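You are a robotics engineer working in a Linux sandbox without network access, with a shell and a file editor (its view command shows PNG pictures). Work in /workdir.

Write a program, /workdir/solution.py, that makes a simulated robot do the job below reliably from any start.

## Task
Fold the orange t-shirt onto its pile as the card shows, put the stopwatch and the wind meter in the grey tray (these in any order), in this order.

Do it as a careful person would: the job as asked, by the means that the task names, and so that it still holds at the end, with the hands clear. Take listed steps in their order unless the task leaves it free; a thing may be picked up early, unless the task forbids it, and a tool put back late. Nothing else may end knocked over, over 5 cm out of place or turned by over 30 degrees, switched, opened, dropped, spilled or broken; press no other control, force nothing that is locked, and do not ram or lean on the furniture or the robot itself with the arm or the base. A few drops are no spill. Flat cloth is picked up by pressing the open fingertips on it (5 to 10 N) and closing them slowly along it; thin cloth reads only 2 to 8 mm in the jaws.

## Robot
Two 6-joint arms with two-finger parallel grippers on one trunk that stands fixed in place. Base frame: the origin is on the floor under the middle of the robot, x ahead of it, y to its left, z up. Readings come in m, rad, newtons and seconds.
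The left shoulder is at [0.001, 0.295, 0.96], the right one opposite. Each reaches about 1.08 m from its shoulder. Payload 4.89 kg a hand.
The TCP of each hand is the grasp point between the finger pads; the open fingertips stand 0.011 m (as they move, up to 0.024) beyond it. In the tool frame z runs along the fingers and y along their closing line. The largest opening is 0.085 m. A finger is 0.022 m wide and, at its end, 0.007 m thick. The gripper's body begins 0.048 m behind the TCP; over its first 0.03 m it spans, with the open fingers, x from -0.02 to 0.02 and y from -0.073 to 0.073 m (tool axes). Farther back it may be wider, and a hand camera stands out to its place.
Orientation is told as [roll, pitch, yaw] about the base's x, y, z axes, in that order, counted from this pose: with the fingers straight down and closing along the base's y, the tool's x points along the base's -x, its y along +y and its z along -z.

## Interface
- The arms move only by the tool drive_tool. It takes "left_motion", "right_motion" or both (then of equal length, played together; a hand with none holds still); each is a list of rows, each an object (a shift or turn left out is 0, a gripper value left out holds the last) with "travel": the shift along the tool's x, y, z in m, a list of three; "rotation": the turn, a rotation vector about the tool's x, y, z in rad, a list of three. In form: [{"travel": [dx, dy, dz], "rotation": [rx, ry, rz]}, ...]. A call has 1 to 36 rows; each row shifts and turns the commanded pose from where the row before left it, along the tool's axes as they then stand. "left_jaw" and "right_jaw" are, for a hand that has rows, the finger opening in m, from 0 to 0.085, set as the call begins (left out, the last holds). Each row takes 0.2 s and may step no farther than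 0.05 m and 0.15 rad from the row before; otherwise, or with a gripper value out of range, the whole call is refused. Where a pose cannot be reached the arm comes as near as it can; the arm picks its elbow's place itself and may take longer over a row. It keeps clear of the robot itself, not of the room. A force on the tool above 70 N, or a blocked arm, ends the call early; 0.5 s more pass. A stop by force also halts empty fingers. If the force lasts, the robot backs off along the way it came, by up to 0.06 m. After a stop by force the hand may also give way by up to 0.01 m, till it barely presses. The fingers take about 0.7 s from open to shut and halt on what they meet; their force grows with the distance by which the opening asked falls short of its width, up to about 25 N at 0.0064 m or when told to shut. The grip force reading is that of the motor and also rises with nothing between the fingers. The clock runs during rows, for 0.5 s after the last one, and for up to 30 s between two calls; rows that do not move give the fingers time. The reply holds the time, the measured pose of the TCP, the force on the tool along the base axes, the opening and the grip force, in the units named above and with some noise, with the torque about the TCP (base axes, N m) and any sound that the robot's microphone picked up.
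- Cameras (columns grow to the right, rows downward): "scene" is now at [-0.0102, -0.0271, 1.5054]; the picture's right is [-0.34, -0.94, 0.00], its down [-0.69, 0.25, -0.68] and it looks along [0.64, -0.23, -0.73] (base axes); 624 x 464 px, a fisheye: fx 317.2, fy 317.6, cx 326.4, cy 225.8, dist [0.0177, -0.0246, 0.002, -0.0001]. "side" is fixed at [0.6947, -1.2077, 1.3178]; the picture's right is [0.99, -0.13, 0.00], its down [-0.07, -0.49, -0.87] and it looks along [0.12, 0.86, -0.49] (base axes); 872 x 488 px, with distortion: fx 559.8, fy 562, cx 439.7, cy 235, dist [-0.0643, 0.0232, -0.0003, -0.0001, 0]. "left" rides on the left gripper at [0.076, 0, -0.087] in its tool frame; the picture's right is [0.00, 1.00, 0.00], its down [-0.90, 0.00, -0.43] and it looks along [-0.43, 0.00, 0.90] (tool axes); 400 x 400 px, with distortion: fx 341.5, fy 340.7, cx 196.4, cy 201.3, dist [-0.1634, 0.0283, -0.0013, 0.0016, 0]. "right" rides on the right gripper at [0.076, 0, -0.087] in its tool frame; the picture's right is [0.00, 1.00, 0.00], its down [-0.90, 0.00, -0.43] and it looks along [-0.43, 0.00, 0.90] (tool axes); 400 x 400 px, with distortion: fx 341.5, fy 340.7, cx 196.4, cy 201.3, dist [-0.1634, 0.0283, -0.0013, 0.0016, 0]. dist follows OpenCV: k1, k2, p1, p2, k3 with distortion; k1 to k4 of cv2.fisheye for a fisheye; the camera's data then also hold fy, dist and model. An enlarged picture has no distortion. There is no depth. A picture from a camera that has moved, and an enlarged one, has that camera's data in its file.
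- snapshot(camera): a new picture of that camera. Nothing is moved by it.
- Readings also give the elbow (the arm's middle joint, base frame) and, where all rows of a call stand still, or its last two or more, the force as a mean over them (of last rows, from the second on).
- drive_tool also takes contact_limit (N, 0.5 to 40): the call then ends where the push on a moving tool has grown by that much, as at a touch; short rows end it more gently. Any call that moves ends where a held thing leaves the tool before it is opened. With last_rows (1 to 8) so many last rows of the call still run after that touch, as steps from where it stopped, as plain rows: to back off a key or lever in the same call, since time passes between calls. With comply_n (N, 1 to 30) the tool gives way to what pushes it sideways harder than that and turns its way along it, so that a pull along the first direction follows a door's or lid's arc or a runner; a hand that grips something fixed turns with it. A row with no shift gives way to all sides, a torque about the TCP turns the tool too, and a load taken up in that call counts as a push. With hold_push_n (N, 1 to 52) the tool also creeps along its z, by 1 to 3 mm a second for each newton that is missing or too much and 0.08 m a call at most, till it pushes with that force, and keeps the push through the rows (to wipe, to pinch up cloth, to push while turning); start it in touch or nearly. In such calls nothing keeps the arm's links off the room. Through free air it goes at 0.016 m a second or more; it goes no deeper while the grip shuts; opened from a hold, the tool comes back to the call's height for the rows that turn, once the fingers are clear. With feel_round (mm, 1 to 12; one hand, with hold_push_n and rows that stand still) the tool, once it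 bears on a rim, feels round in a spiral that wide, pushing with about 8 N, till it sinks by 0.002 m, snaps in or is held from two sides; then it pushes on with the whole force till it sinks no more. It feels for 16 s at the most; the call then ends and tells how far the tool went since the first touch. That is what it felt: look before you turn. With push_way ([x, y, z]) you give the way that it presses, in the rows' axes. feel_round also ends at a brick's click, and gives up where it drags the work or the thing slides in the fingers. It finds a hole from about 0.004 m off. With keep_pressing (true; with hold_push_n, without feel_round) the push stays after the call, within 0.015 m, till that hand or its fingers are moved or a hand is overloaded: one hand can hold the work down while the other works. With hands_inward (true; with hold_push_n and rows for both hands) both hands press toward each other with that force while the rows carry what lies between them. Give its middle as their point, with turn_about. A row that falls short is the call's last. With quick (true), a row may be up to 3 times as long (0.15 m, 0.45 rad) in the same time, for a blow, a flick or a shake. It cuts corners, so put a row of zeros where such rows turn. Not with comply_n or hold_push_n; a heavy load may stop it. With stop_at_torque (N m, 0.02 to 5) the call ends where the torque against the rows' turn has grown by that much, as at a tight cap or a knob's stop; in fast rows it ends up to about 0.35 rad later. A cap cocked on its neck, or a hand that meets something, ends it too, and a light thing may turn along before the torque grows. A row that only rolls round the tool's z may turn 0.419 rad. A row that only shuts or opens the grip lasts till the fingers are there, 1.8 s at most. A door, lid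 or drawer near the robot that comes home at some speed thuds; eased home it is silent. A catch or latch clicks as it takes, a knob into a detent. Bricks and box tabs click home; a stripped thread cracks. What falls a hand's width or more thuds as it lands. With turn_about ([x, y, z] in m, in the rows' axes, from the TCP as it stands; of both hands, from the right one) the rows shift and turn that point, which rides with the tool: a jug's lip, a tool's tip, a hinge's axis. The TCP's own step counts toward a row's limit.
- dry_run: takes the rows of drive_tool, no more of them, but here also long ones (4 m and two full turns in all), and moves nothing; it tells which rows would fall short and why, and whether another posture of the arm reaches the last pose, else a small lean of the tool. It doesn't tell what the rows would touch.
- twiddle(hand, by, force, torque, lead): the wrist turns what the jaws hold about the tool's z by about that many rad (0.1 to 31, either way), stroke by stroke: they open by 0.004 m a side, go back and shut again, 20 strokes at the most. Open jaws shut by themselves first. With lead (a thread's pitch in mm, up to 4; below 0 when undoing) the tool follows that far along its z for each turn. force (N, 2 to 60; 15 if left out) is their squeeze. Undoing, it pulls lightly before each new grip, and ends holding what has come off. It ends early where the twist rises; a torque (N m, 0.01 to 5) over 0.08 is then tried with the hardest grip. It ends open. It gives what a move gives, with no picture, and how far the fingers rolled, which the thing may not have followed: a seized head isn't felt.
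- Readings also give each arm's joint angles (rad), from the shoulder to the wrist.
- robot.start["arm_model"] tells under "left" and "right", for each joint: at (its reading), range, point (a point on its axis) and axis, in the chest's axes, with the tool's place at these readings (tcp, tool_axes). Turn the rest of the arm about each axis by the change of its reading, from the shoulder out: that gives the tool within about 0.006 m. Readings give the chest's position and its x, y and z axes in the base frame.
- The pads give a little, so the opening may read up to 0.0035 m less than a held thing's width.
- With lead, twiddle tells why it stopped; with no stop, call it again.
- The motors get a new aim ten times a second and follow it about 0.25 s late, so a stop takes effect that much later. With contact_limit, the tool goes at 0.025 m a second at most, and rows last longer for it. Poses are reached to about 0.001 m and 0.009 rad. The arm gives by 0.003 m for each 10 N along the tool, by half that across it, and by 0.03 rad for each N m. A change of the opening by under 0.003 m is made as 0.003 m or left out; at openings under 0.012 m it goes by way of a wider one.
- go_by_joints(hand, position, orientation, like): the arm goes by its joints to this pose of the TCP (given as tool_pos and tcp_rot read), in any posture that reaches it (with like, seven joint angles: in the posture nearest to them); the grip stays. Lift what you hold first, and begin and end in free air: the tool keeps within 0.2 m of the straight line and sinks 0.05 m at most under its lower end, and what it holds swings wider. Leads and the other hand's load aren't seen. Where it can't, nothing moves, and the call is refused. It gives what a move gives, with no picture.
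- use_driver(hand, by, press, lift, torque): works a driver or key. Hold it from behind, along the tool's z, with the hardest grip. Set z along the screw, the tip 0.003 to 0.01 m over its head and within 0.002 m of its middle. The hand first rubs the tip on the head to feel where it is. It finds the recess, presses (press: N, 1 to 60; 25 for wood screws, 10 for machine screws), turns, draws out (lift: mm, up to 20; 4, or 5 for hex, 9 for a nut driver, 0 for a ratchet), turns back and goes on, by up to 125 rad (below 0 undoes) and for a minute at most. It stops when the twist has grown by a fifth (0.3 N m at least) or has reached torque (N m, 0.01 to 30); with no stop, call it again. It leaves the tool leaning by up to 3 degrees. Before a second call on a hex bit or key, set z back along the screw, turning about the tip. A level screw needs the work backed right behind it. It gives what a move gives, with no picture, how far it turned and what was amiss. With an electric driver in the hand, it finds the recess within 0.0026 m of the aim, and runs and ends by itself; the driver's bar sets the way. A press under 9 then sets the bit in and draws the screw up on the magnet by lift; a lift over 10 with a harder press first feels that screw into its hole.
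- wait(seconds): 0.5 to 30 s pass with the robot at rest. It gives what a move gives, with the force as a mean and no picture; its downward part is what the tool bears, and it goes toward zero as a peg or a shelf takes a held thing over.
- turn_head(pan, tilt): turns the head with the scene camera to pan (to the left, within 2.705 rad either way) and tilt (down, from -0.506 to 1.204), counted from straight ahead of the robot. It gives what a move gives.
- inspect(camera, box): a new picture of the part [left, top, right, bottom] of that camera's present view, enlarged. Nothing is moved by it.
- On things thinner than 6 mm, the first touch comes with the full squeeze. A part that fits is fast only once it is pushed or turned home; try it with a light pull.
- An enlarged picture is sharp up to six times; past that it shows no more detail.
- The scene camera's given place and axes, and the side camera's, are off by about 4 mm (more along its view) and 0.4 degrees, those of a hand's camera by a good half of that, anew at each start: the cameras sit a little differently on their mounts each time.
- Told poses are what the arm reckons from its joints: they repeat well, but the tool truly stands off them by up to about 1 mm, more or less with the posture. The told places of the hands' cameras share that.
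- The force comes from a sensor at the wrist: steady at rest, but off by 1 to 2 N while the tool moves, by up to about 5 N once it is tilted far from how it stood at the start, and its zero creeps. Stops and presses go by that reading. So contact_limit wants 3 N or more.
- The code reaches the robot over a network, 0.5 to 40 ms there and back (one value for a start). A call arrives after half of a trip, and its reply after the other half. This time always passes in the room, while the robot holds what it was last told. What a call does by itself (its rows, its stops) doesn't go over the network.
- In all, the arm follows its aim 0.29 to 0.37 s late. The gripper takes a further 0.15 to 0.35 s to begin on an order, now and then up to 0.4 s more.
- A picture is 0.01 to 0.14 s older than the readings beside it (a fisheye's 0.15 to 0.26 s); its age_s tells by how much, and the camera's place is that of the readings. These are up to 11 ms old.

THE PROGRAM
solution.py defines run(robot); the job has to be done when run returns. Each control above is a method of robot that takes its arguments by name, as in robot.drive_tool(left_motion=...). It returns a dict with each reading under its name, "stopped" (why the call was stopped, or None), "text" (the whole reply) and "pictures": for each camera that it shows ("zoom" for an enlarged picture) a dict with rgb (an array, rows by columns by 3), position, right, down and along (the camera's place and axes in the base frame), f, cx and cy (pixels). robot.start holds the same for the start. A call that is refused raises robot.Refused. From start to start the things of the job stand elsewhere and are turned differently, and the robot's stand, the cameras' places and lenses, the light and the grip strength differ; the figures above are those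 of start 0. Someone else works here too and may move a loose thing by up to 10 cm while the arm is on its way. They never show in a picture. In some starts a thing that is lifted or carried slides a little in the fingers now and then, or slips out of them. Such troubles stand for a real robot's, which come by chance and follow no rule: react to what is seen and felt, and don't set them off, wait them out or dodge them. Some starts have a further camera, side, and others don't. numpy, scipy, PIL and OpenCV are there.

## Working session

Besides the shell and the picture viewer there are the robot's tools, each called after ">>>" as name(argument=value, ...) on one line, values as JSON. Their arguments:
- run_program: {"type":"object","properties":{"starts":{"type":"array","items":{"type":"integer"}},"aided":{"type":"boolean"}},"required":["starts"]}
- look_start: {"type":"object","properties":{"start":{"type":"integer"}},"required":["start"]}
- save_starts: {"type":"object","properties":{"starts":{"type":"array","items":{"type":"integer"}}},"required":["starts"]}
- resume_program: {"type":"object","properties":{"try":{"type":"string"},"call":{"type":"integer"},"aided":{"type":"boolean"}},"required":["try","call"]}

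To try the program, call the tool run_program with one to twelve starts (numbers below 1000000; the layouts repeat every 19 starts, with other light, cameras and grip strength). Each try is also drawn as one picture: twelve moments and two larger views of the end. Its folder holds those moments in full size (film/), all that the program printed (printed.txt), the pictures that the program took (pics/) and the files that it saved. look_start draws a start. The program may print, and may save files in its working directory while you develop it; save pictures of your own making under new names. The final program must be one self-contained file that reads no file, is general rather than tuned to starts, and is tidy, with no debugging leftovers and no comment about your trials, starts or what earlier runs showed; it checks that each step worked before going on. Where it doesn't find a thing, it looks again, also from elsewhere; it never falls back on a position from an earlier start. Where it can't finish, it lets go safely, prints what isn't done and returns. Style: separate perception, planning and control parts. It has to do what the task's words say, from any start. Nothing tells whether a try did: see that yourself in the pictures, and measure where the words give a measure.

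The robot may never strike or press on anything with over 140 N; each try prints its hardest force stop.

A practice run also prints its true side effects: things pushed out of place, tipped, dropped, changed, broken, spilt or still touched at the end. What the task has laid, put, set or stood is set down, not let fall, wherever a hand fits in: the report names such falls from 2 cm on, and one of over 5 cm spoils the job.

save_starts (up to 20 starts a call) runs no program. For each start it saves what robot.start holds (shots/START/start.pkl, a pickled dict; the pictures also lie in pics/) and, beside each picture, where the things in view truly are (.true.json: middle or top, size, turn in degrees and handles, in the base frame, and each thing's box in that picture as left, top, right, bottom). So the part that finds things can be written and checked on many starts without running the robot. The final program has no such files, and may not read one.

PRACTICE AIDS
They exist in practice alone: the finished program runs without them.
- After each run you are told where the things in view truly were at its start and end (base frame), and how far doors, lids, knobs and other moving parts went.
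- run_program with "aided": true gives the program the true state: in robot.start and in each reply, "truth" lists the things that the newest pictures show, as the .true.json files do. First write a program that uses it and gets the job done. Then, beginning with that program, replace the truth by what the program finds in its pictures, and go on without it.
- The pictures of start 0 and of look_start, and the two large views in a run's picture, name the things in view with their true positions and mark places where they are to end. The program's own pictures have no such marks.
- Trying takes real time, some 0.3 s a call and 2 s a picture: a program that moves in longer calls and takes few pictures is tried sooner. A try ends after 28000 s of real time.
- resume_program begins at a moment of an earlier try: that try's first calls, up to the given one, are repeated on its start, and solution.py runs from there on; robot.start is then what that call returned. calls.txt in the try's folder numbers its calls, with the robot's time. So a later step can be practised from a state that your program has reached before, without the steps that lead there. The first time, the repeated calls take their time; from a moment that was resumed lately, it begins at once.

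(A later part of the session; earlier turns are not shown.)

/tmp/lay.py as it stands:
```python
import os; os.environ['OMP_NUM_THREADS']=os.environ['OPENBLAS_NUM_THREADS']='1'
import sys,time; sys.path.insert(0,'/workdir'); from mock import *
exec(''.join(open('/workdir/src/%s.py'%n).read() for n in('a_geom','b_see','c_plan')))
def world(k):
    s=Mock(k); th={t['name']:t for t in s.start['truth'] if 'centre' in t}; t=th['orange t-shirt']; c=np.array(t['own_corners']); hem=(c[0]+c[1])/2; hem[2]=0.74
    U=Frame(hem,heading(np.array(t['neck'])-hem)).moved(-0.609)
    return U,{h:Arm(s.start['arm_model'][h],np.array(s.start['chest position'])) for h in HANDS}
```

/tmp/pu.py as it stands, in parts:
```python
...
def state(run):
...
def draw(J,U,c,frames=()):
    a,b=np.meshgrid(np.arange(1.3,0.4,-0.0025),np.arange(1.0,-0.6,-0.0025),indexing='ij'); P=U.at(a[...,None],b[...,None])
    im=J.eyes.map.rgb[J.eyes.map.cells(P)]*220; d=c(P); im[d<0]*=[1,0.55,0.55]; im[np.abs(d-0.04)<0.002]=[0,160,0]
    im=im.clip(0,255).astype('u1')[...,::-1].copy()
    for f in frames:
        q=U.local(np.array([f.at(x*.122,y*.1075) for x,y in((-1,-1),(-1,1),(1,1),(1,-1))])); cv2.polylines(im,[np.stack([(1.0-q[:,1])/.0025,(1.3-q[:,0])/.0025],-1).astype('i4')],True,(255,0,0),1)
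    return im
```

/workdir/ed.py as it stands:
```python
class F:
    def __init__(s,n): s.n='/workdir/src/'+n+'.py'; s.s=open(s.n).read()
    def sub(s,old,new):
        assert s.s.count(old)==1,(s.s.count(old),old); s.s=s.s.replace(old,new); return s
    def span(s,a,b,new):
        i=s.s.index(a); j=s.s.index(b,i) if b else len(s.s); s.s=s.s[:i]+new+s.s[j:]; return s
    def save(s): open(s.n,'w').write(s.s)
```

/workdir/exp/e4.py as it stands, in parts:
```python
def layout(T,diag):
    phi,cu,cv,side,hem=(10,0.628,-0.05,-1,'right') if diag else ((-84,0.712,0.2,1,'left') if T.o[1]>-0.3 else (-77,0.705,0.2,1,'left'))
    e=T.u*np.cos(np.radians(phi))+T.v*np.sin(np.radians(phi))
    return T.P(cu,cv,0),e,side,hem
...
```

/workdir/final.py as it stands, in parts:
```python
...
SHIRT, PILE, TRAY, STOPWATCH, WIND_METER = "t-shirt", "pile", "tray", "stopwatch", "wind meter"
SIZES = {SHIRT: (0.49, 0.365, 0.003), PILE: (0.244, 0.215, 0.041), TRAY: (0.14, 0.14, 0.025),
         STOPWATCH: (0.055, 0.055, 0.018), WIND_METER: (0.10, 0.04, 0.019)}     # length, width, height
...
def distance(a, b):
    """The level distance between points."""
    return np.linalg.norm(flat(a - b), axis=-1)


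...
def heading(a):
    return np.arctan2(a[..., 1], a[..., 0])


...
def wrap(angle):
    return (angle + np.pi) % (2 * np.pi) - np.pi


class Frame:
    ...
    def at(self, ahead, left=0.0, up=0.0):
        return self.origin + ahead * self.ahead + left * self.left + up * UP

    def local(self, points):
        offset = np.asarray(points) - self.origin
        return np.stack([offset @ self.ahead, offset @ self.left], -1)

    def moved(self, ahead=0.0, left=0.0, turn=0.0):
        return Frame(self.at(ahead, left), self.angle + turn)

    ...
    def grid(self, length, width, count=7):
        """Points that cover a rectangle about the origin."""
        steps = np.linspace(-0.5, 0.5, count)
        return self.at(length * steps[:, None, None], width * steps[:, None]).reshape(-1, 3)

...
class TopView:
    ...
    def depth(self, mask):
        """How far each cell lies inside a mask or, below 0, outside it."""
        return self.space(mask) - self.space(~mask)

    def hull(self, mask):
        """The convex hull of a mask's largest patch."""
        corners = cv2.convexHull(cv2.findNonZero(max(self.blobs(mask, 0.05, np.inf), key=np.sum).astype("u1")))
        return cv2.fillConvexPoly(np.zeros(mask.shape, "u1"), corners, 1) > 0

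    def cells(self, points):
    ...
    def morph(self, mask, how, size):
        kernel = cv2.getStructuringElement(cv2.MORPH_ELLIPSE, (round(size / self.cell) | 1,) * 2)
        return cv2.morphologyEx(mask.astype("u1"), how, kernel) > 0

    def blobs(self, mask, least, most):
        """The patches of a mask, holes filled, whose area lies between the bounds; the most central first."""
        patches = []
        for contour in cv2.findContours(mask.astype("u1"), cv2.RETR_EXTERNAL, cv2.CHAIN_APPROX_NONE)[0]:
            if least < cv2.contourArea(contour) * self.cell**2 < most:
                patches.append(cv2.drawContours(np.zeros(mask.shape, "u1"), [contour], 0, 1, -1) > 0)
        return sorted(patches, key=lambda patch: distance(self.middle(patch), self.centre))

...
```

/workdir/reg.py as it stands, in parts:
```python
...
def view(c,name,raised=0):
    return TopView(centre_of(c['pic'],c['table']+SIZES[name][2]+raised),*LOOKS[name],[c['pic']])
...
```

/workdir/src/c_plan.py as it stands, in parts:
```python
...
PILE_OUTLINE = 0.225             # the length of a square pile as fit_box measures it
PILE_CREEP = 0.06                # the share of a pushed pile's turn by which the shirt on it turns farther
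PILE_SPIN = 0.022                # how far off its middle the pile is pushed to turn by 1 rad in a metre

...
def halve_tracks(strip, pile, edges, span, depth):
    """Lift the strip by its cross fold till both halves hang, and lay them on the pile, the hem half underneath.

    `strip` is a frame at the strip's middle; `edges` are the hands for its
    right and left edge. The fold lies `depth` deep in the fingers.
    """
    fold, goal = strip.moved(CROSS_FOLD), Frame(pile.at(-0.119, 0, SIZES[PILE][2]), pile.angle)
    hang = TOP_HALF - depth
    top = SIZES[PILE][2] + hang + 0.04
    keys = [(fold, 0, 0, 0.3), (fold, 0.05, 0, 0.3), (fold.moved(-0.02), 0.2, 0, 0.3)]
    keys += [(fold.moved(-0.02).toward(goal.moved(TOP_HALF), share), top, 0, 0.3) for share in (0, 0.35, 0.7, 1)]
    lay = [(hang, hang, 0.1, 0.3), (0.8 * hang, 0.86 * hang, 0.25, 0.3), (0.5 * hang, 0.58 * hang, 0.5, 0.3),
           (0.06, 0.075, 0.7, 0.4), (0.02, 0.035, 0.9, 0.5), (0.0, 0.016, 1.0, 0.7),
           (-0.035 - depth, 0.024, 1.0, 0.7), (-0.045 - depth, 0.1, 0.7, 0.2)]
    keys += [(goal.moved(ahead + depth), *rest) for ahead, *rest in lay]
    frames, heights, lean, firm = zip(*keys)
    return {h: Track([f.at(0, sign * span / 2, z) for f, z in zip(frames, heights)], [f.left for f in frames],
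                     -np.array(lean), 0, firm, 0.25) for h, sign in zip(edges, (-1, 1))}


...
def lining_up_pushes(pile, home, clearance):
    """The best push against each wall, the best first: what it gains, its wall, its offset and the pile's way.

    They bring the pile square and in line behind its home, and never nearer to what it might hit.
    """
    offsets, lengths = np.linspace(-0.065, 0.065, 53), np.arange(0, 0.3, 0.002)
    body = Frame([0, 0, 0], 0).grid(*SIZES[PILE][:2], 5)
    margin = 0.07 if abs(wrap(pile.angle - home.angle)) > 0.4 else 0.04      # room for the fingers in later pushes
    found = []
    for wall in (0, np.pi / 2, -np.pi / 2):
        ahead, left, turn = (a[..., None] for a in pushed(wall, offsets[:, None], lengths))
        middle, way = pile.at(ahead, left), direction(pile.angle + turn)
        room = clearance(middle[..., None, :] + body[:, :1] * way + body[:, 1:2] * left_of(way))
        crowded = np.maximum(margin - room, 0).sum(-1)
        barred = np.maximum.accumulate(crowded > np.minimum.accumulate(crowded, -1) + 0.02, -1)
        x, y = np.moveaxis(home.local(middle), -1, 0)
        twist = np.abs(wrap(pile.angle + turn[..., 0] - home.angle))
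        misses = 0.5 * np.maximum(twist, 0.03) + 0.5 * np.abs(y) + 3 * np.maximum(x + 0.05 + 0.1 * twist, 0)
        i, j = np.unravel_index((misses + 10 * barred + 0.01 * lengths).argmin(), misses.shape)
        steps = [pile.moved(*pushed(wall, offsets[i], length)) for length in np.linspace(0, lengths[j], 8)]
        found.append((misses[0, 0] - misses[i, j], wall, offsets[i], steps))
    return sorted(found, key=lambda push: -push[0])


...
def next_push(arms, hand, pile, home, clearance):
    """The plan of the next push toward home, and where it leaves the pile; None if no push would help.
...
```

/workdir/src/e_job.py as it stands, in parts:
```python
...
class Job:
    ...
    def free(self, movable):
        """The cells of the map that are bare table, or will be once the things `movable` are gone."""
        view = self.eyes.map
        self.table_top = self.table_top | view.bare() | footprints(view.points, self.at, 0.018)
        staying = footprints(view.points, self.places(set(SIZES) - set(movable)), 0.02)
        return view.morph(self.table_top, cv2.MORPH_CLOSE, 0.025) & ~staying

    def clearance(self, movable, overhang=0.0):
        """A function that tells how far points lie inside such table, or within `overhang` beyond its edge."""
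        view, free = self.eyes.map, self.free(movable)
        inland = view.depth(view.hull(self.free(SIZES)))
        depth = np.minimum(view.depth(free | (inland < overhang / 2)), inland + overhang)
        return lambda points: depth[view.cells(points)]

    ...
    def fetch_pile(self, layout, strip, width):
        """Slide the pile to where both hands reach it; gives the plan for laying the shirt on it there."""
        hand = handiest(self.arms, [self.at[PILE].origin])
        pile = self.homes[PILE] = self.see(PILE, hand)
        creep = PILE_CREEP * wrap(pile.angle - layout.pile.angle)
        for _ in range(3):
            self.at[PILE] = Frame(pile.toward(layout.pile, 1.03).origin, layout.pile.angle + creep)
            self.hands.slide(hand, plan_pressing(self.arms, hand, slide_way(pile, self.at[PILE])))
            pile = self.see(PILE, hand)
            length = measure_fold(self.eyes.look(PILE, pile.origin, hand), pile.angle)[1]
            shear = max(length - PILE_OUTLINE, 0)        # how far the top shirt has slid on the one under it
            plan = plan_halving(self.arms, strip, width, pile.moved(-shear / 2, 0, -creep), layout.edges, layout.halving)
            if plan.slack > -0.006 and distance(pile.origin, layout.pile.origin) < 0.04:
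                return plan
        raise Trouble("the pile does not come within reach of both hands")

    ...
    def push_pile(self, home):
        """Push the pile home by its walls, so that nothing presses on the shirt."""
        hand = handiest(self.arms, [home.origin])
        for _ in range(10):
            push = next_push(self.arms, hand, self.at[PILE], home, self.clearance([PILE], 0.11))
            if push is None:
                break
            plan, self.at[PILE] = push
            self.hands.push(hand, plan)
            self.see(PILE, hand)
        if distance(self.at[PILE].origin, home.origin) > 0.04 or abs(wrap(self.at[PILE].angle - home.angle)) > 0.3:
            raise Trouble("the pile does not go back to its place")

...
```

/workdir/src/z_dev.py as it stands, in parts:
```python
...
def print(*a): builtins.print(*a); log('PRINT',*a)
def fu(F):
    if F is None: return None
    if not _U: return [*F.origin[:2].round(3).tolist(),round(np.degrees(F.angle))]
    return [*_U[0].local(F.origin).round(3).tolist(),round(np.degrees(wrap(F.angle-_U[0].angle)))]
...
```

View /tmp/s.png

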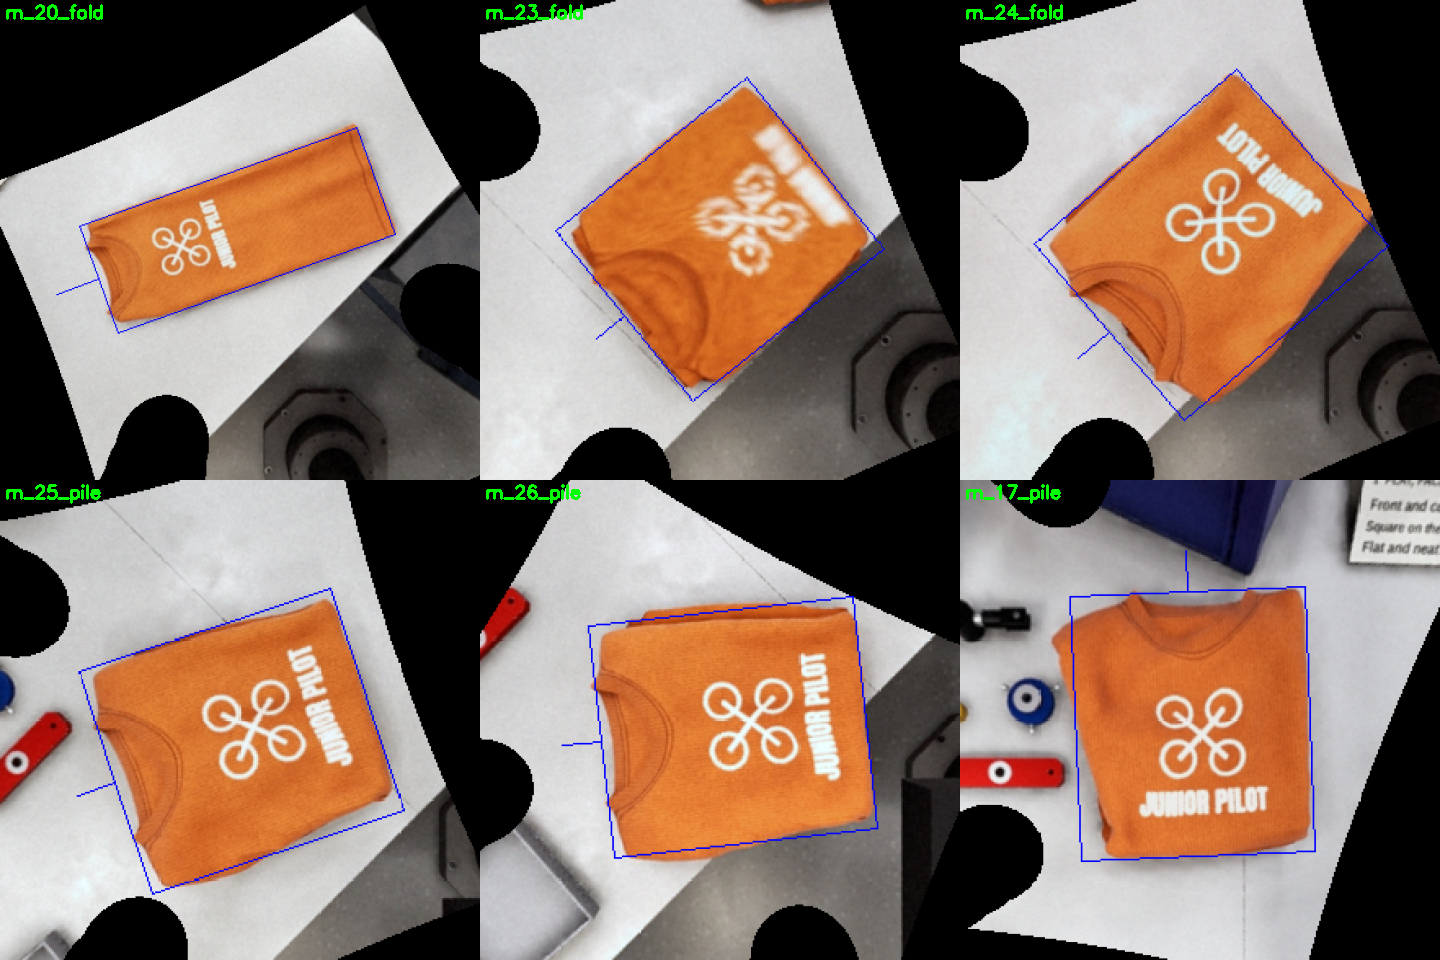

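```bash
cd /workdir; export OMP_NUM_THREADS=1 OPENBLAS_NUM_THREADS=1; cat > /tmp/p1.py <<'EOF'
from ed import F
f=F('b_see')
f.sub('''    def hull(self, mask):
        """The convex hull of a mask's largest patch."""
        corners = cv2.convexHull(cv2.findNonZero(max(self.blobs(mask, 0.05, np.inf), key=np.sum).astype("u1")))
        return cv2.fillConvexPoly(np.zeros(mask.shape, "u1"), corners, 1) > 0
''','''    def largest(self, mask):
        return max(self.blobs(mask, 0.0, np.inf), key=np.sum, default=mask)

    def hull(self, mask):
        """The convex hull of a mask's largest patch."""
        corners = cv2.convexHull(cv2.findNonZero(self.largest(mask).astype("u1")))
        return cv2.fillConvexPoly(np.zeros(mask.shape, "u1"), corners, 1) > 0

    def before(self, mask):
        """The cells that lie between the robot and a mask's largest patch, with a margin."""
        ray, far = np.degrees(heading(self.points) + np.pi).astype(int), distance(self.points, 0)
        patch, first = self.largest(mask), np.full(361, np.inf)
        np.minimum.at(first, ray[patch], far[patch])
        return self.morph(far < first[ray], cv2.MORPH_DILATE, 0.04)
''')
f.save()
f=F('e_job')
f.span('''        inland = view.depth(view.hull''','''        return lambda points''','''        depth = np.minimum(view.depth(free | view.before(self.free(SIZES))), view.depth(free) + overhang)
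''')
f.sub('self.clearance([PILE], 0.11)','self.clearance([PILE], 0.08)')
f.sub('''        creep = PILE_CREEP * wrap(pile.angle - layout.pile.angle)
''','''        creep, twist = PILE_CREEP * distance(pile.origin, layout.pile.origin), PILE_CREEP * wrap(pile.angle - layout.pile.angle)
''')
f.sub('layout.pile.angle + creep)','layout.pile.angle + twist)')
f.sub('pile.moved(-shear / 2, 0, -creep)','pile.moved(-shear / 2 - creep, 0, -twist)')
f.save()
f=F('c_plan')
f.sub("PILE_CREEP = 0.06                # the share of a pushed pile's turn by which the shirt on it turns farther","PILE_CREEP = 0.035               # the share of a pushed pile's way and turn by which the shirt on it goes farther")
f.sub("pile.at(-0.119, 0, SIZES[PILE][2])","pile.at(-0.113, 0, SIZES[PILE][2])")
f.sub('''PILE_SPIN = 0.022 ''','''PILE_RADIUS = 0.26               # the tightest curve along which the pile follows a push
PILE_SPIN = 0.022 ''')
f.span('''    offsets, lengths = np.linspace(-0.065''','''    body = Frame''','''    offsets, lengths = np.linspace(-1, 1, 53) * PILE_SPIN / PILE_RADIUS, np.arange(0, 0.4, 0.002)
''')
f.span('''        twist = np.abs(wrap(pile.angle + turn''','''        i, j = ''','''        twist = wrap(pile.angle + turn[..., 0] - home.angle)
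        x, y = x + PILE_RADIUS * (1 - np.cos(twist)), y - PILE_RADIUS * np.sin(twist)      # once it has been turned square
        misses = 0.3 * np.maximum(np.abs(twist), 0.03) + np.abs(y) + 4 * np.maximum(x + 0.04, 0)
''')
f.save()
EOF
PYTHONPATH=. python3 /tmp/p1.py
cat > /tmp/pu2.py <<'EOF'
import sys; ARG=sys.argv[1:]
exec(open('/tmp/pu.py').read())
pp=plan_push; LAST={}
def plan_push(arms,hand,wall,offset,way):
    p=pp(arms,hand,wall,offset,way); p.info=(wall,offset,way); return p
ims=[]
for r in ARG:
    J,U,home=state('runs/'+r); c=J.clearance([PILE],0.08); P0=J.at[PILE]; rng=np.random.default_rng(1); c0=J.clearance([PILE],0.3)
    for t in range(10):
        true=P0.moved(*(rng.normal(size=3)*[0.012,0.012,0.06])*(t>0)); est=true.moved(*rng.normal(size=3)*[0.003,0.003,0.03]); o=[]; fr=[true]; worst=1
        for k in range(10):
            push=next_push(J.arms,'left',est,home,c)
            if push is None: break
            wall,off,way=push[0].info; share=1 if rng.random()>0.15 else rng.random(); g=way[max(1,round(share*(len(way)-1)))]
            e=est.local(true.origin); L=distance(g.origin,est.origin)
            lag=(0.19*np.clip(off/0.045,-1,1)*min(L/0.1,1) if wall==0 else 0.035)+0.02*rng.normal()
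            sh=np.array([0,e[1]]) if wall==0 else np.array([e[0],0])
            true=g.moved(*(sh+0.004*rng.normal(size=2)),lag); est=true.moved(*rng.normal(size=3)*[0.005,0.005,0.05]); fr.append(true)
            worst=min(worst,c0(true.grid(0.23,0.2)).min())
            o.append('w%d%s'%(round(wall/1.57),fu(U,true)))
        ok=distance(true.origin,home.origin)<0.035 and abs(wrap(true.angle-home.angle))<0.25
        print(r,'OK ' if ok else 'BAD',fu(U,fr[0]),' '.join(o).replace(', ',','),'clear %.3f'%worst,flush=True)
        if t==0: ims.append(draw(J,U,c,fr))
cv2.imwrite('/tmp/a_%s.png'%ARG[0],np.vstack(ims))
EOF
(python3 /tmp/pu2.py 027_start51 027_start49 > /tmp/o0 & python3 /tmp/pu2.py 027_start46 023_start8 > /tmp/o1; wait); cat /tmp/o0 /tmp/o1 | cut -c5-220
```

```text
start51 OK  [0.706, 0.215, 85] w0[0.805,0.397,49] w1[0.74,0.495,23] w-1[0.766,0.408,4] w0[0.973,0.424,2] w1[0.97,0.426,9] clear 0.018
start51 OK  [0.706, 0.207, 82] w0[0.791,0.359,54] w1[0.705,0.45,32] w-1[0.747,0.318,3] w1[0.747,0.393,3] w0[0.972,0.403,1] clear 0.032
start51 OK  [0.694, 0.202, 87] w0[0.8,0.4,48] w1[0.74,0.488,22] w-1[0.759,0.404,6] w0[0.81,0.402,5] w0[0.978,0.404,5] w1[0.974,0.408,15] w1[0.967,0.422,12] clear 0.018
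start51 OK  [0.687, 0.203, 85] w0[0.804,0.388,45] w1[0.748,0.465,30] w-1[0.77,0.365,6] w0[0.97,0.402,4] clear 0.035
start51 OK  [0.726, 0.215, 88] w0[0.81,0.396,55] w1[0.72,0.497,27] w-1[0.745,0.385,4] w0[0.968,0.405,3] clear 0.035
start51 OK  [0.72, 0.236, 84] w0[0.802,0.398,53] w1[0.741,0.463,34] w-1[0.794,0.318,3] w1[0.792,0.318,7] w1[0.78,0.378,4] w0[0.969,0.407,2] clear 0.035
start51 OK  [0.709, 0.22, 82] w0[0.808,0.386,47] w1[0.752,0.494,20] w-1[0.772,0.406,5] w0[0.969,0.398,2] clear 0.036
start51 OK  [0.697, 0.218, 85] w0[0.795,0.407,49] w1[0.728,0.502,26] w-1[0.736,0.487,30] w1[0.721,0.506,28] w-1[0.751,0.407,4] w0[0.974,0.41,1] clear 0.032
start51 OK  [0.722, 0.221, 83] w0[0.817,0.397,51] w1[0.741,0.499,24] w-1[0.761,0.441,14] w-1[0.773,0.403,5] w0[0.976,0.397,2] clear 0.029
start51 OK  [0.694, 0.216, 82] w0[0.801,0.403,46] w1[0.744,0.49,23] w-1[0.758,0.401,7] w0[0.802,0.401,3] w0[0.976,0.412,3] clear 0.028
start49 OK  [0.709, 0.227, 82] w0[0.806,0.396,49] w1[0.739,0.499,22] w-1[0.763,0.407,2] w0[0.971,0.424,0] w1[0.969,0.422,8] clear 0.016
start49 OK  [0.709, 0.219, 79] w0[0.793,0.36,54] w-1[0.91,0.144,4] w1[0.905,0.4,-1] w0[0.969,0.399,-4] clear 0.025
start49 OK  [0.726, 0.22, 82] w0[0.818,0.39,50] w1[0.738,0.5,25] w-1[0.746,0.417,3] w0[0.971,0.398,2] clear 0.027
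start49 OK  [0.706, 0.219, 81] w0[0.801,0.389,49] w1[0.743,0.471,30] w1[0.727,0.503,23] w-1[0.742,0.401,3] w0[0.969,0.408,0] clear 0.029
start49 OK  [0.721, 0.218, 79] w0[0.817,0.369,44] w1[0.737,0.506,24] w-1[0.765,0.375,2] w0[0.972,0.406,1] clear 0.027
start49 OK  [0.716, 0.212, 82] w0[0.807,0.37,49] w1[0.73,0.502,18] w-1[0.75,0.409,0] w0[0.799,0.406,-2] w0[0.926,0.405,-2] w0[0.972,0.414,-1] clear 0.025
start49 OK  [0.726, 0.228, 85] w0[0.799,0.396,54] w1[0.723,0.48,31] w-1[0.767,0.342,2] w1[0.759,0.415,2] w0[0.982,0.399,-4] clear 0.014
start49 OK  [0.699, 0.207, 85] w0[0.806,0.395,48] w1[0.745,0.5,20] w-1[0.763,0.401,2] w0[0.97,0.411,2] clear 0.025
start49 OK  [0.718, 0.218, 81] w0[0.816,0.38,51] w1[0.738,0.494,19] w-1[0.752,0.418,1] w0[0.972,0.392,-4] clear 0.018
start49 OK  [0.719, 0.227, 80] w0[0.819,0.38,48] w1[0.744,0.49,25] w1[0.733,0.517,24] w-1[0.75,0.418,1] w0[0.97,0.413,2] clear 0.025
start46 OK  [0.704, 0.216, 83] w0[0.806,0.393,48] w1[0.744,0.49,22] w-1[0.769,0.406,4] w0[0.973,0.421,2] w1[0.97,0.421,9] clear 0.018
start46 OK  [0.704, 0.208, 80] w0[0.792,0.356,53] w1[0.721,0.431,34] w-1[0.769,0.29,3] w1[0.768,0.401,5] w0[0.972,0.4,3] clear 0.028
start46 BAD [0.692, 0.203, 85] w0[0.801,0.396,47] w1[0.744,0.483,21] w-1[0.761,0.4,6] w0[0.812,0.399,5] w0[0.978,0.401,5] w1[0.974,0.404,15] w1[0.968,0.414,13] w1[0.966,0.426,11] w1[0.96,0.438,10] clear -0.005
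start46 OK  [0.684, 0.214, 79] w0[0.797,0.386,44] w1[0.724,0.483,25] w-1[0.747,0.378,5] w0[0.81,0.378,10] w0[0.977,0.407,3] clear 0.021
start46 OK  [0.704, 0.229, 85] w0[0.788,0.409,53] w-1[0.885,0.198,5] w1[0.88,0.397,2] w0[0.897,0.399,0] w0[0.964,0.408,1] clear 0.028
start46 OK  [0.716, 0.206, 83] w0[0.81,0.369,47] w1[0.738,0.478,20] w-1[0.753,0.395,4] w0[0.972,0.412,2] clear 0.025
start46 OK  [0.663, 0.191, 81] w0[0.801,0.375,39] w1[0.741,0.479,22] w-1[0.773,0.354,5] w1[0.768,0.399,3] w0[0.973,0.406,1] clear 0.025
start46 OK  [0.707, 0.206, 83] w0[0.751,0.304,64] w-1[0.896,0.089,4] w1[0.897,0.403,2] w0[0.97,0.403,-2] clear 0.032
start46 OK  [0.693, 0.211, 83] w0[0.808,0.388,45] w1[0.743,0.487,21] w-1[0.766,0.395,4] w0[0.976,0.394,1] clear 0.025
start46 OK  [0.692, 0.217, 80] w0[0.802,0.398,45] w1[0.748,0.485,23] w-1[0.761,0.4,7] w0[0.796,0.399,4] w0[0.976,0.409,4] clear 0.025
start8 OK  [0.677, 0.189, 93] w0[0.783,0.412,48] w1[0.726,0.501,24] w-1[0.753,0.405,3] w0[0.966,0.423,1] w1[0.964,0.423,8] clear 0.014
start8 OK  [0.678, 0.181, 90] w0[0.769,0.373,53] w-1[0.884,0.161,5] w1[0.874,0.399,0] w0[0.964,0.398,-3] clear 0.035
start8 OK  [0.695, 0.186, 93] w0[0.795,0.405,47] w1[0.728,0.503,25] w-1[0.737,0.403,1] w0[0.967,0.397,2] clear 0.035
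start8 OK  [0.676, 0.181, 92] w0[0.781,0.406,46] w1[0.734,0.483,24] w-1[0.759,0.365,4] w0[0.961,0.405,1] clear 0.032
start8 OK  [0.682, 0.195, 92] w0[0.786,0.401,47] w1[0.724,0.499,19] w-1[0.749,0.414,4] w0[0.966,0.399,2] clear 0.036
start8 OK  [0.661, 0.196, 95] w-1[0.958,-0.006,13] w1[0.916,0.389,1] w0[0.972,0.407,0] clear 0.032
start8 OK  [0.692, 0.19, 99] w0[0.775,0.426,52] w-1[0.9,0.179,4] w1[0.899,0.4,0] w0[0.967,0.404,-1] clear 0.028
start8 OK  [0.677, 0.175, 92] w0[0.786,0.415,46] w1[0.777,0.42,45] w1[0.719,0.493,26] w-1[0.745,0.377,5] w1[0.745,0.379,12] w0[0.918,0.395,5] w0[0.969,0.404,0] clear 0.028
start8 OK  [0.669, 0.179, 99] w0[0.775,0.429,46] w1[0.731,0.492,32] w-1[0.773,0.335,3] w1[0.769,0.351,1] w0[0.918,0.388,2] w0[0.967,0.386,-6] clear 0.033
start8 OK  [0.686, 0.19, 91] w0[0.8,0.398,47] w1[0.738,0.496,24] w-1[0.76,0.441,14] w-1[0.763,0.388,2] w0[0.965,0.412,3] clear 0.025
```

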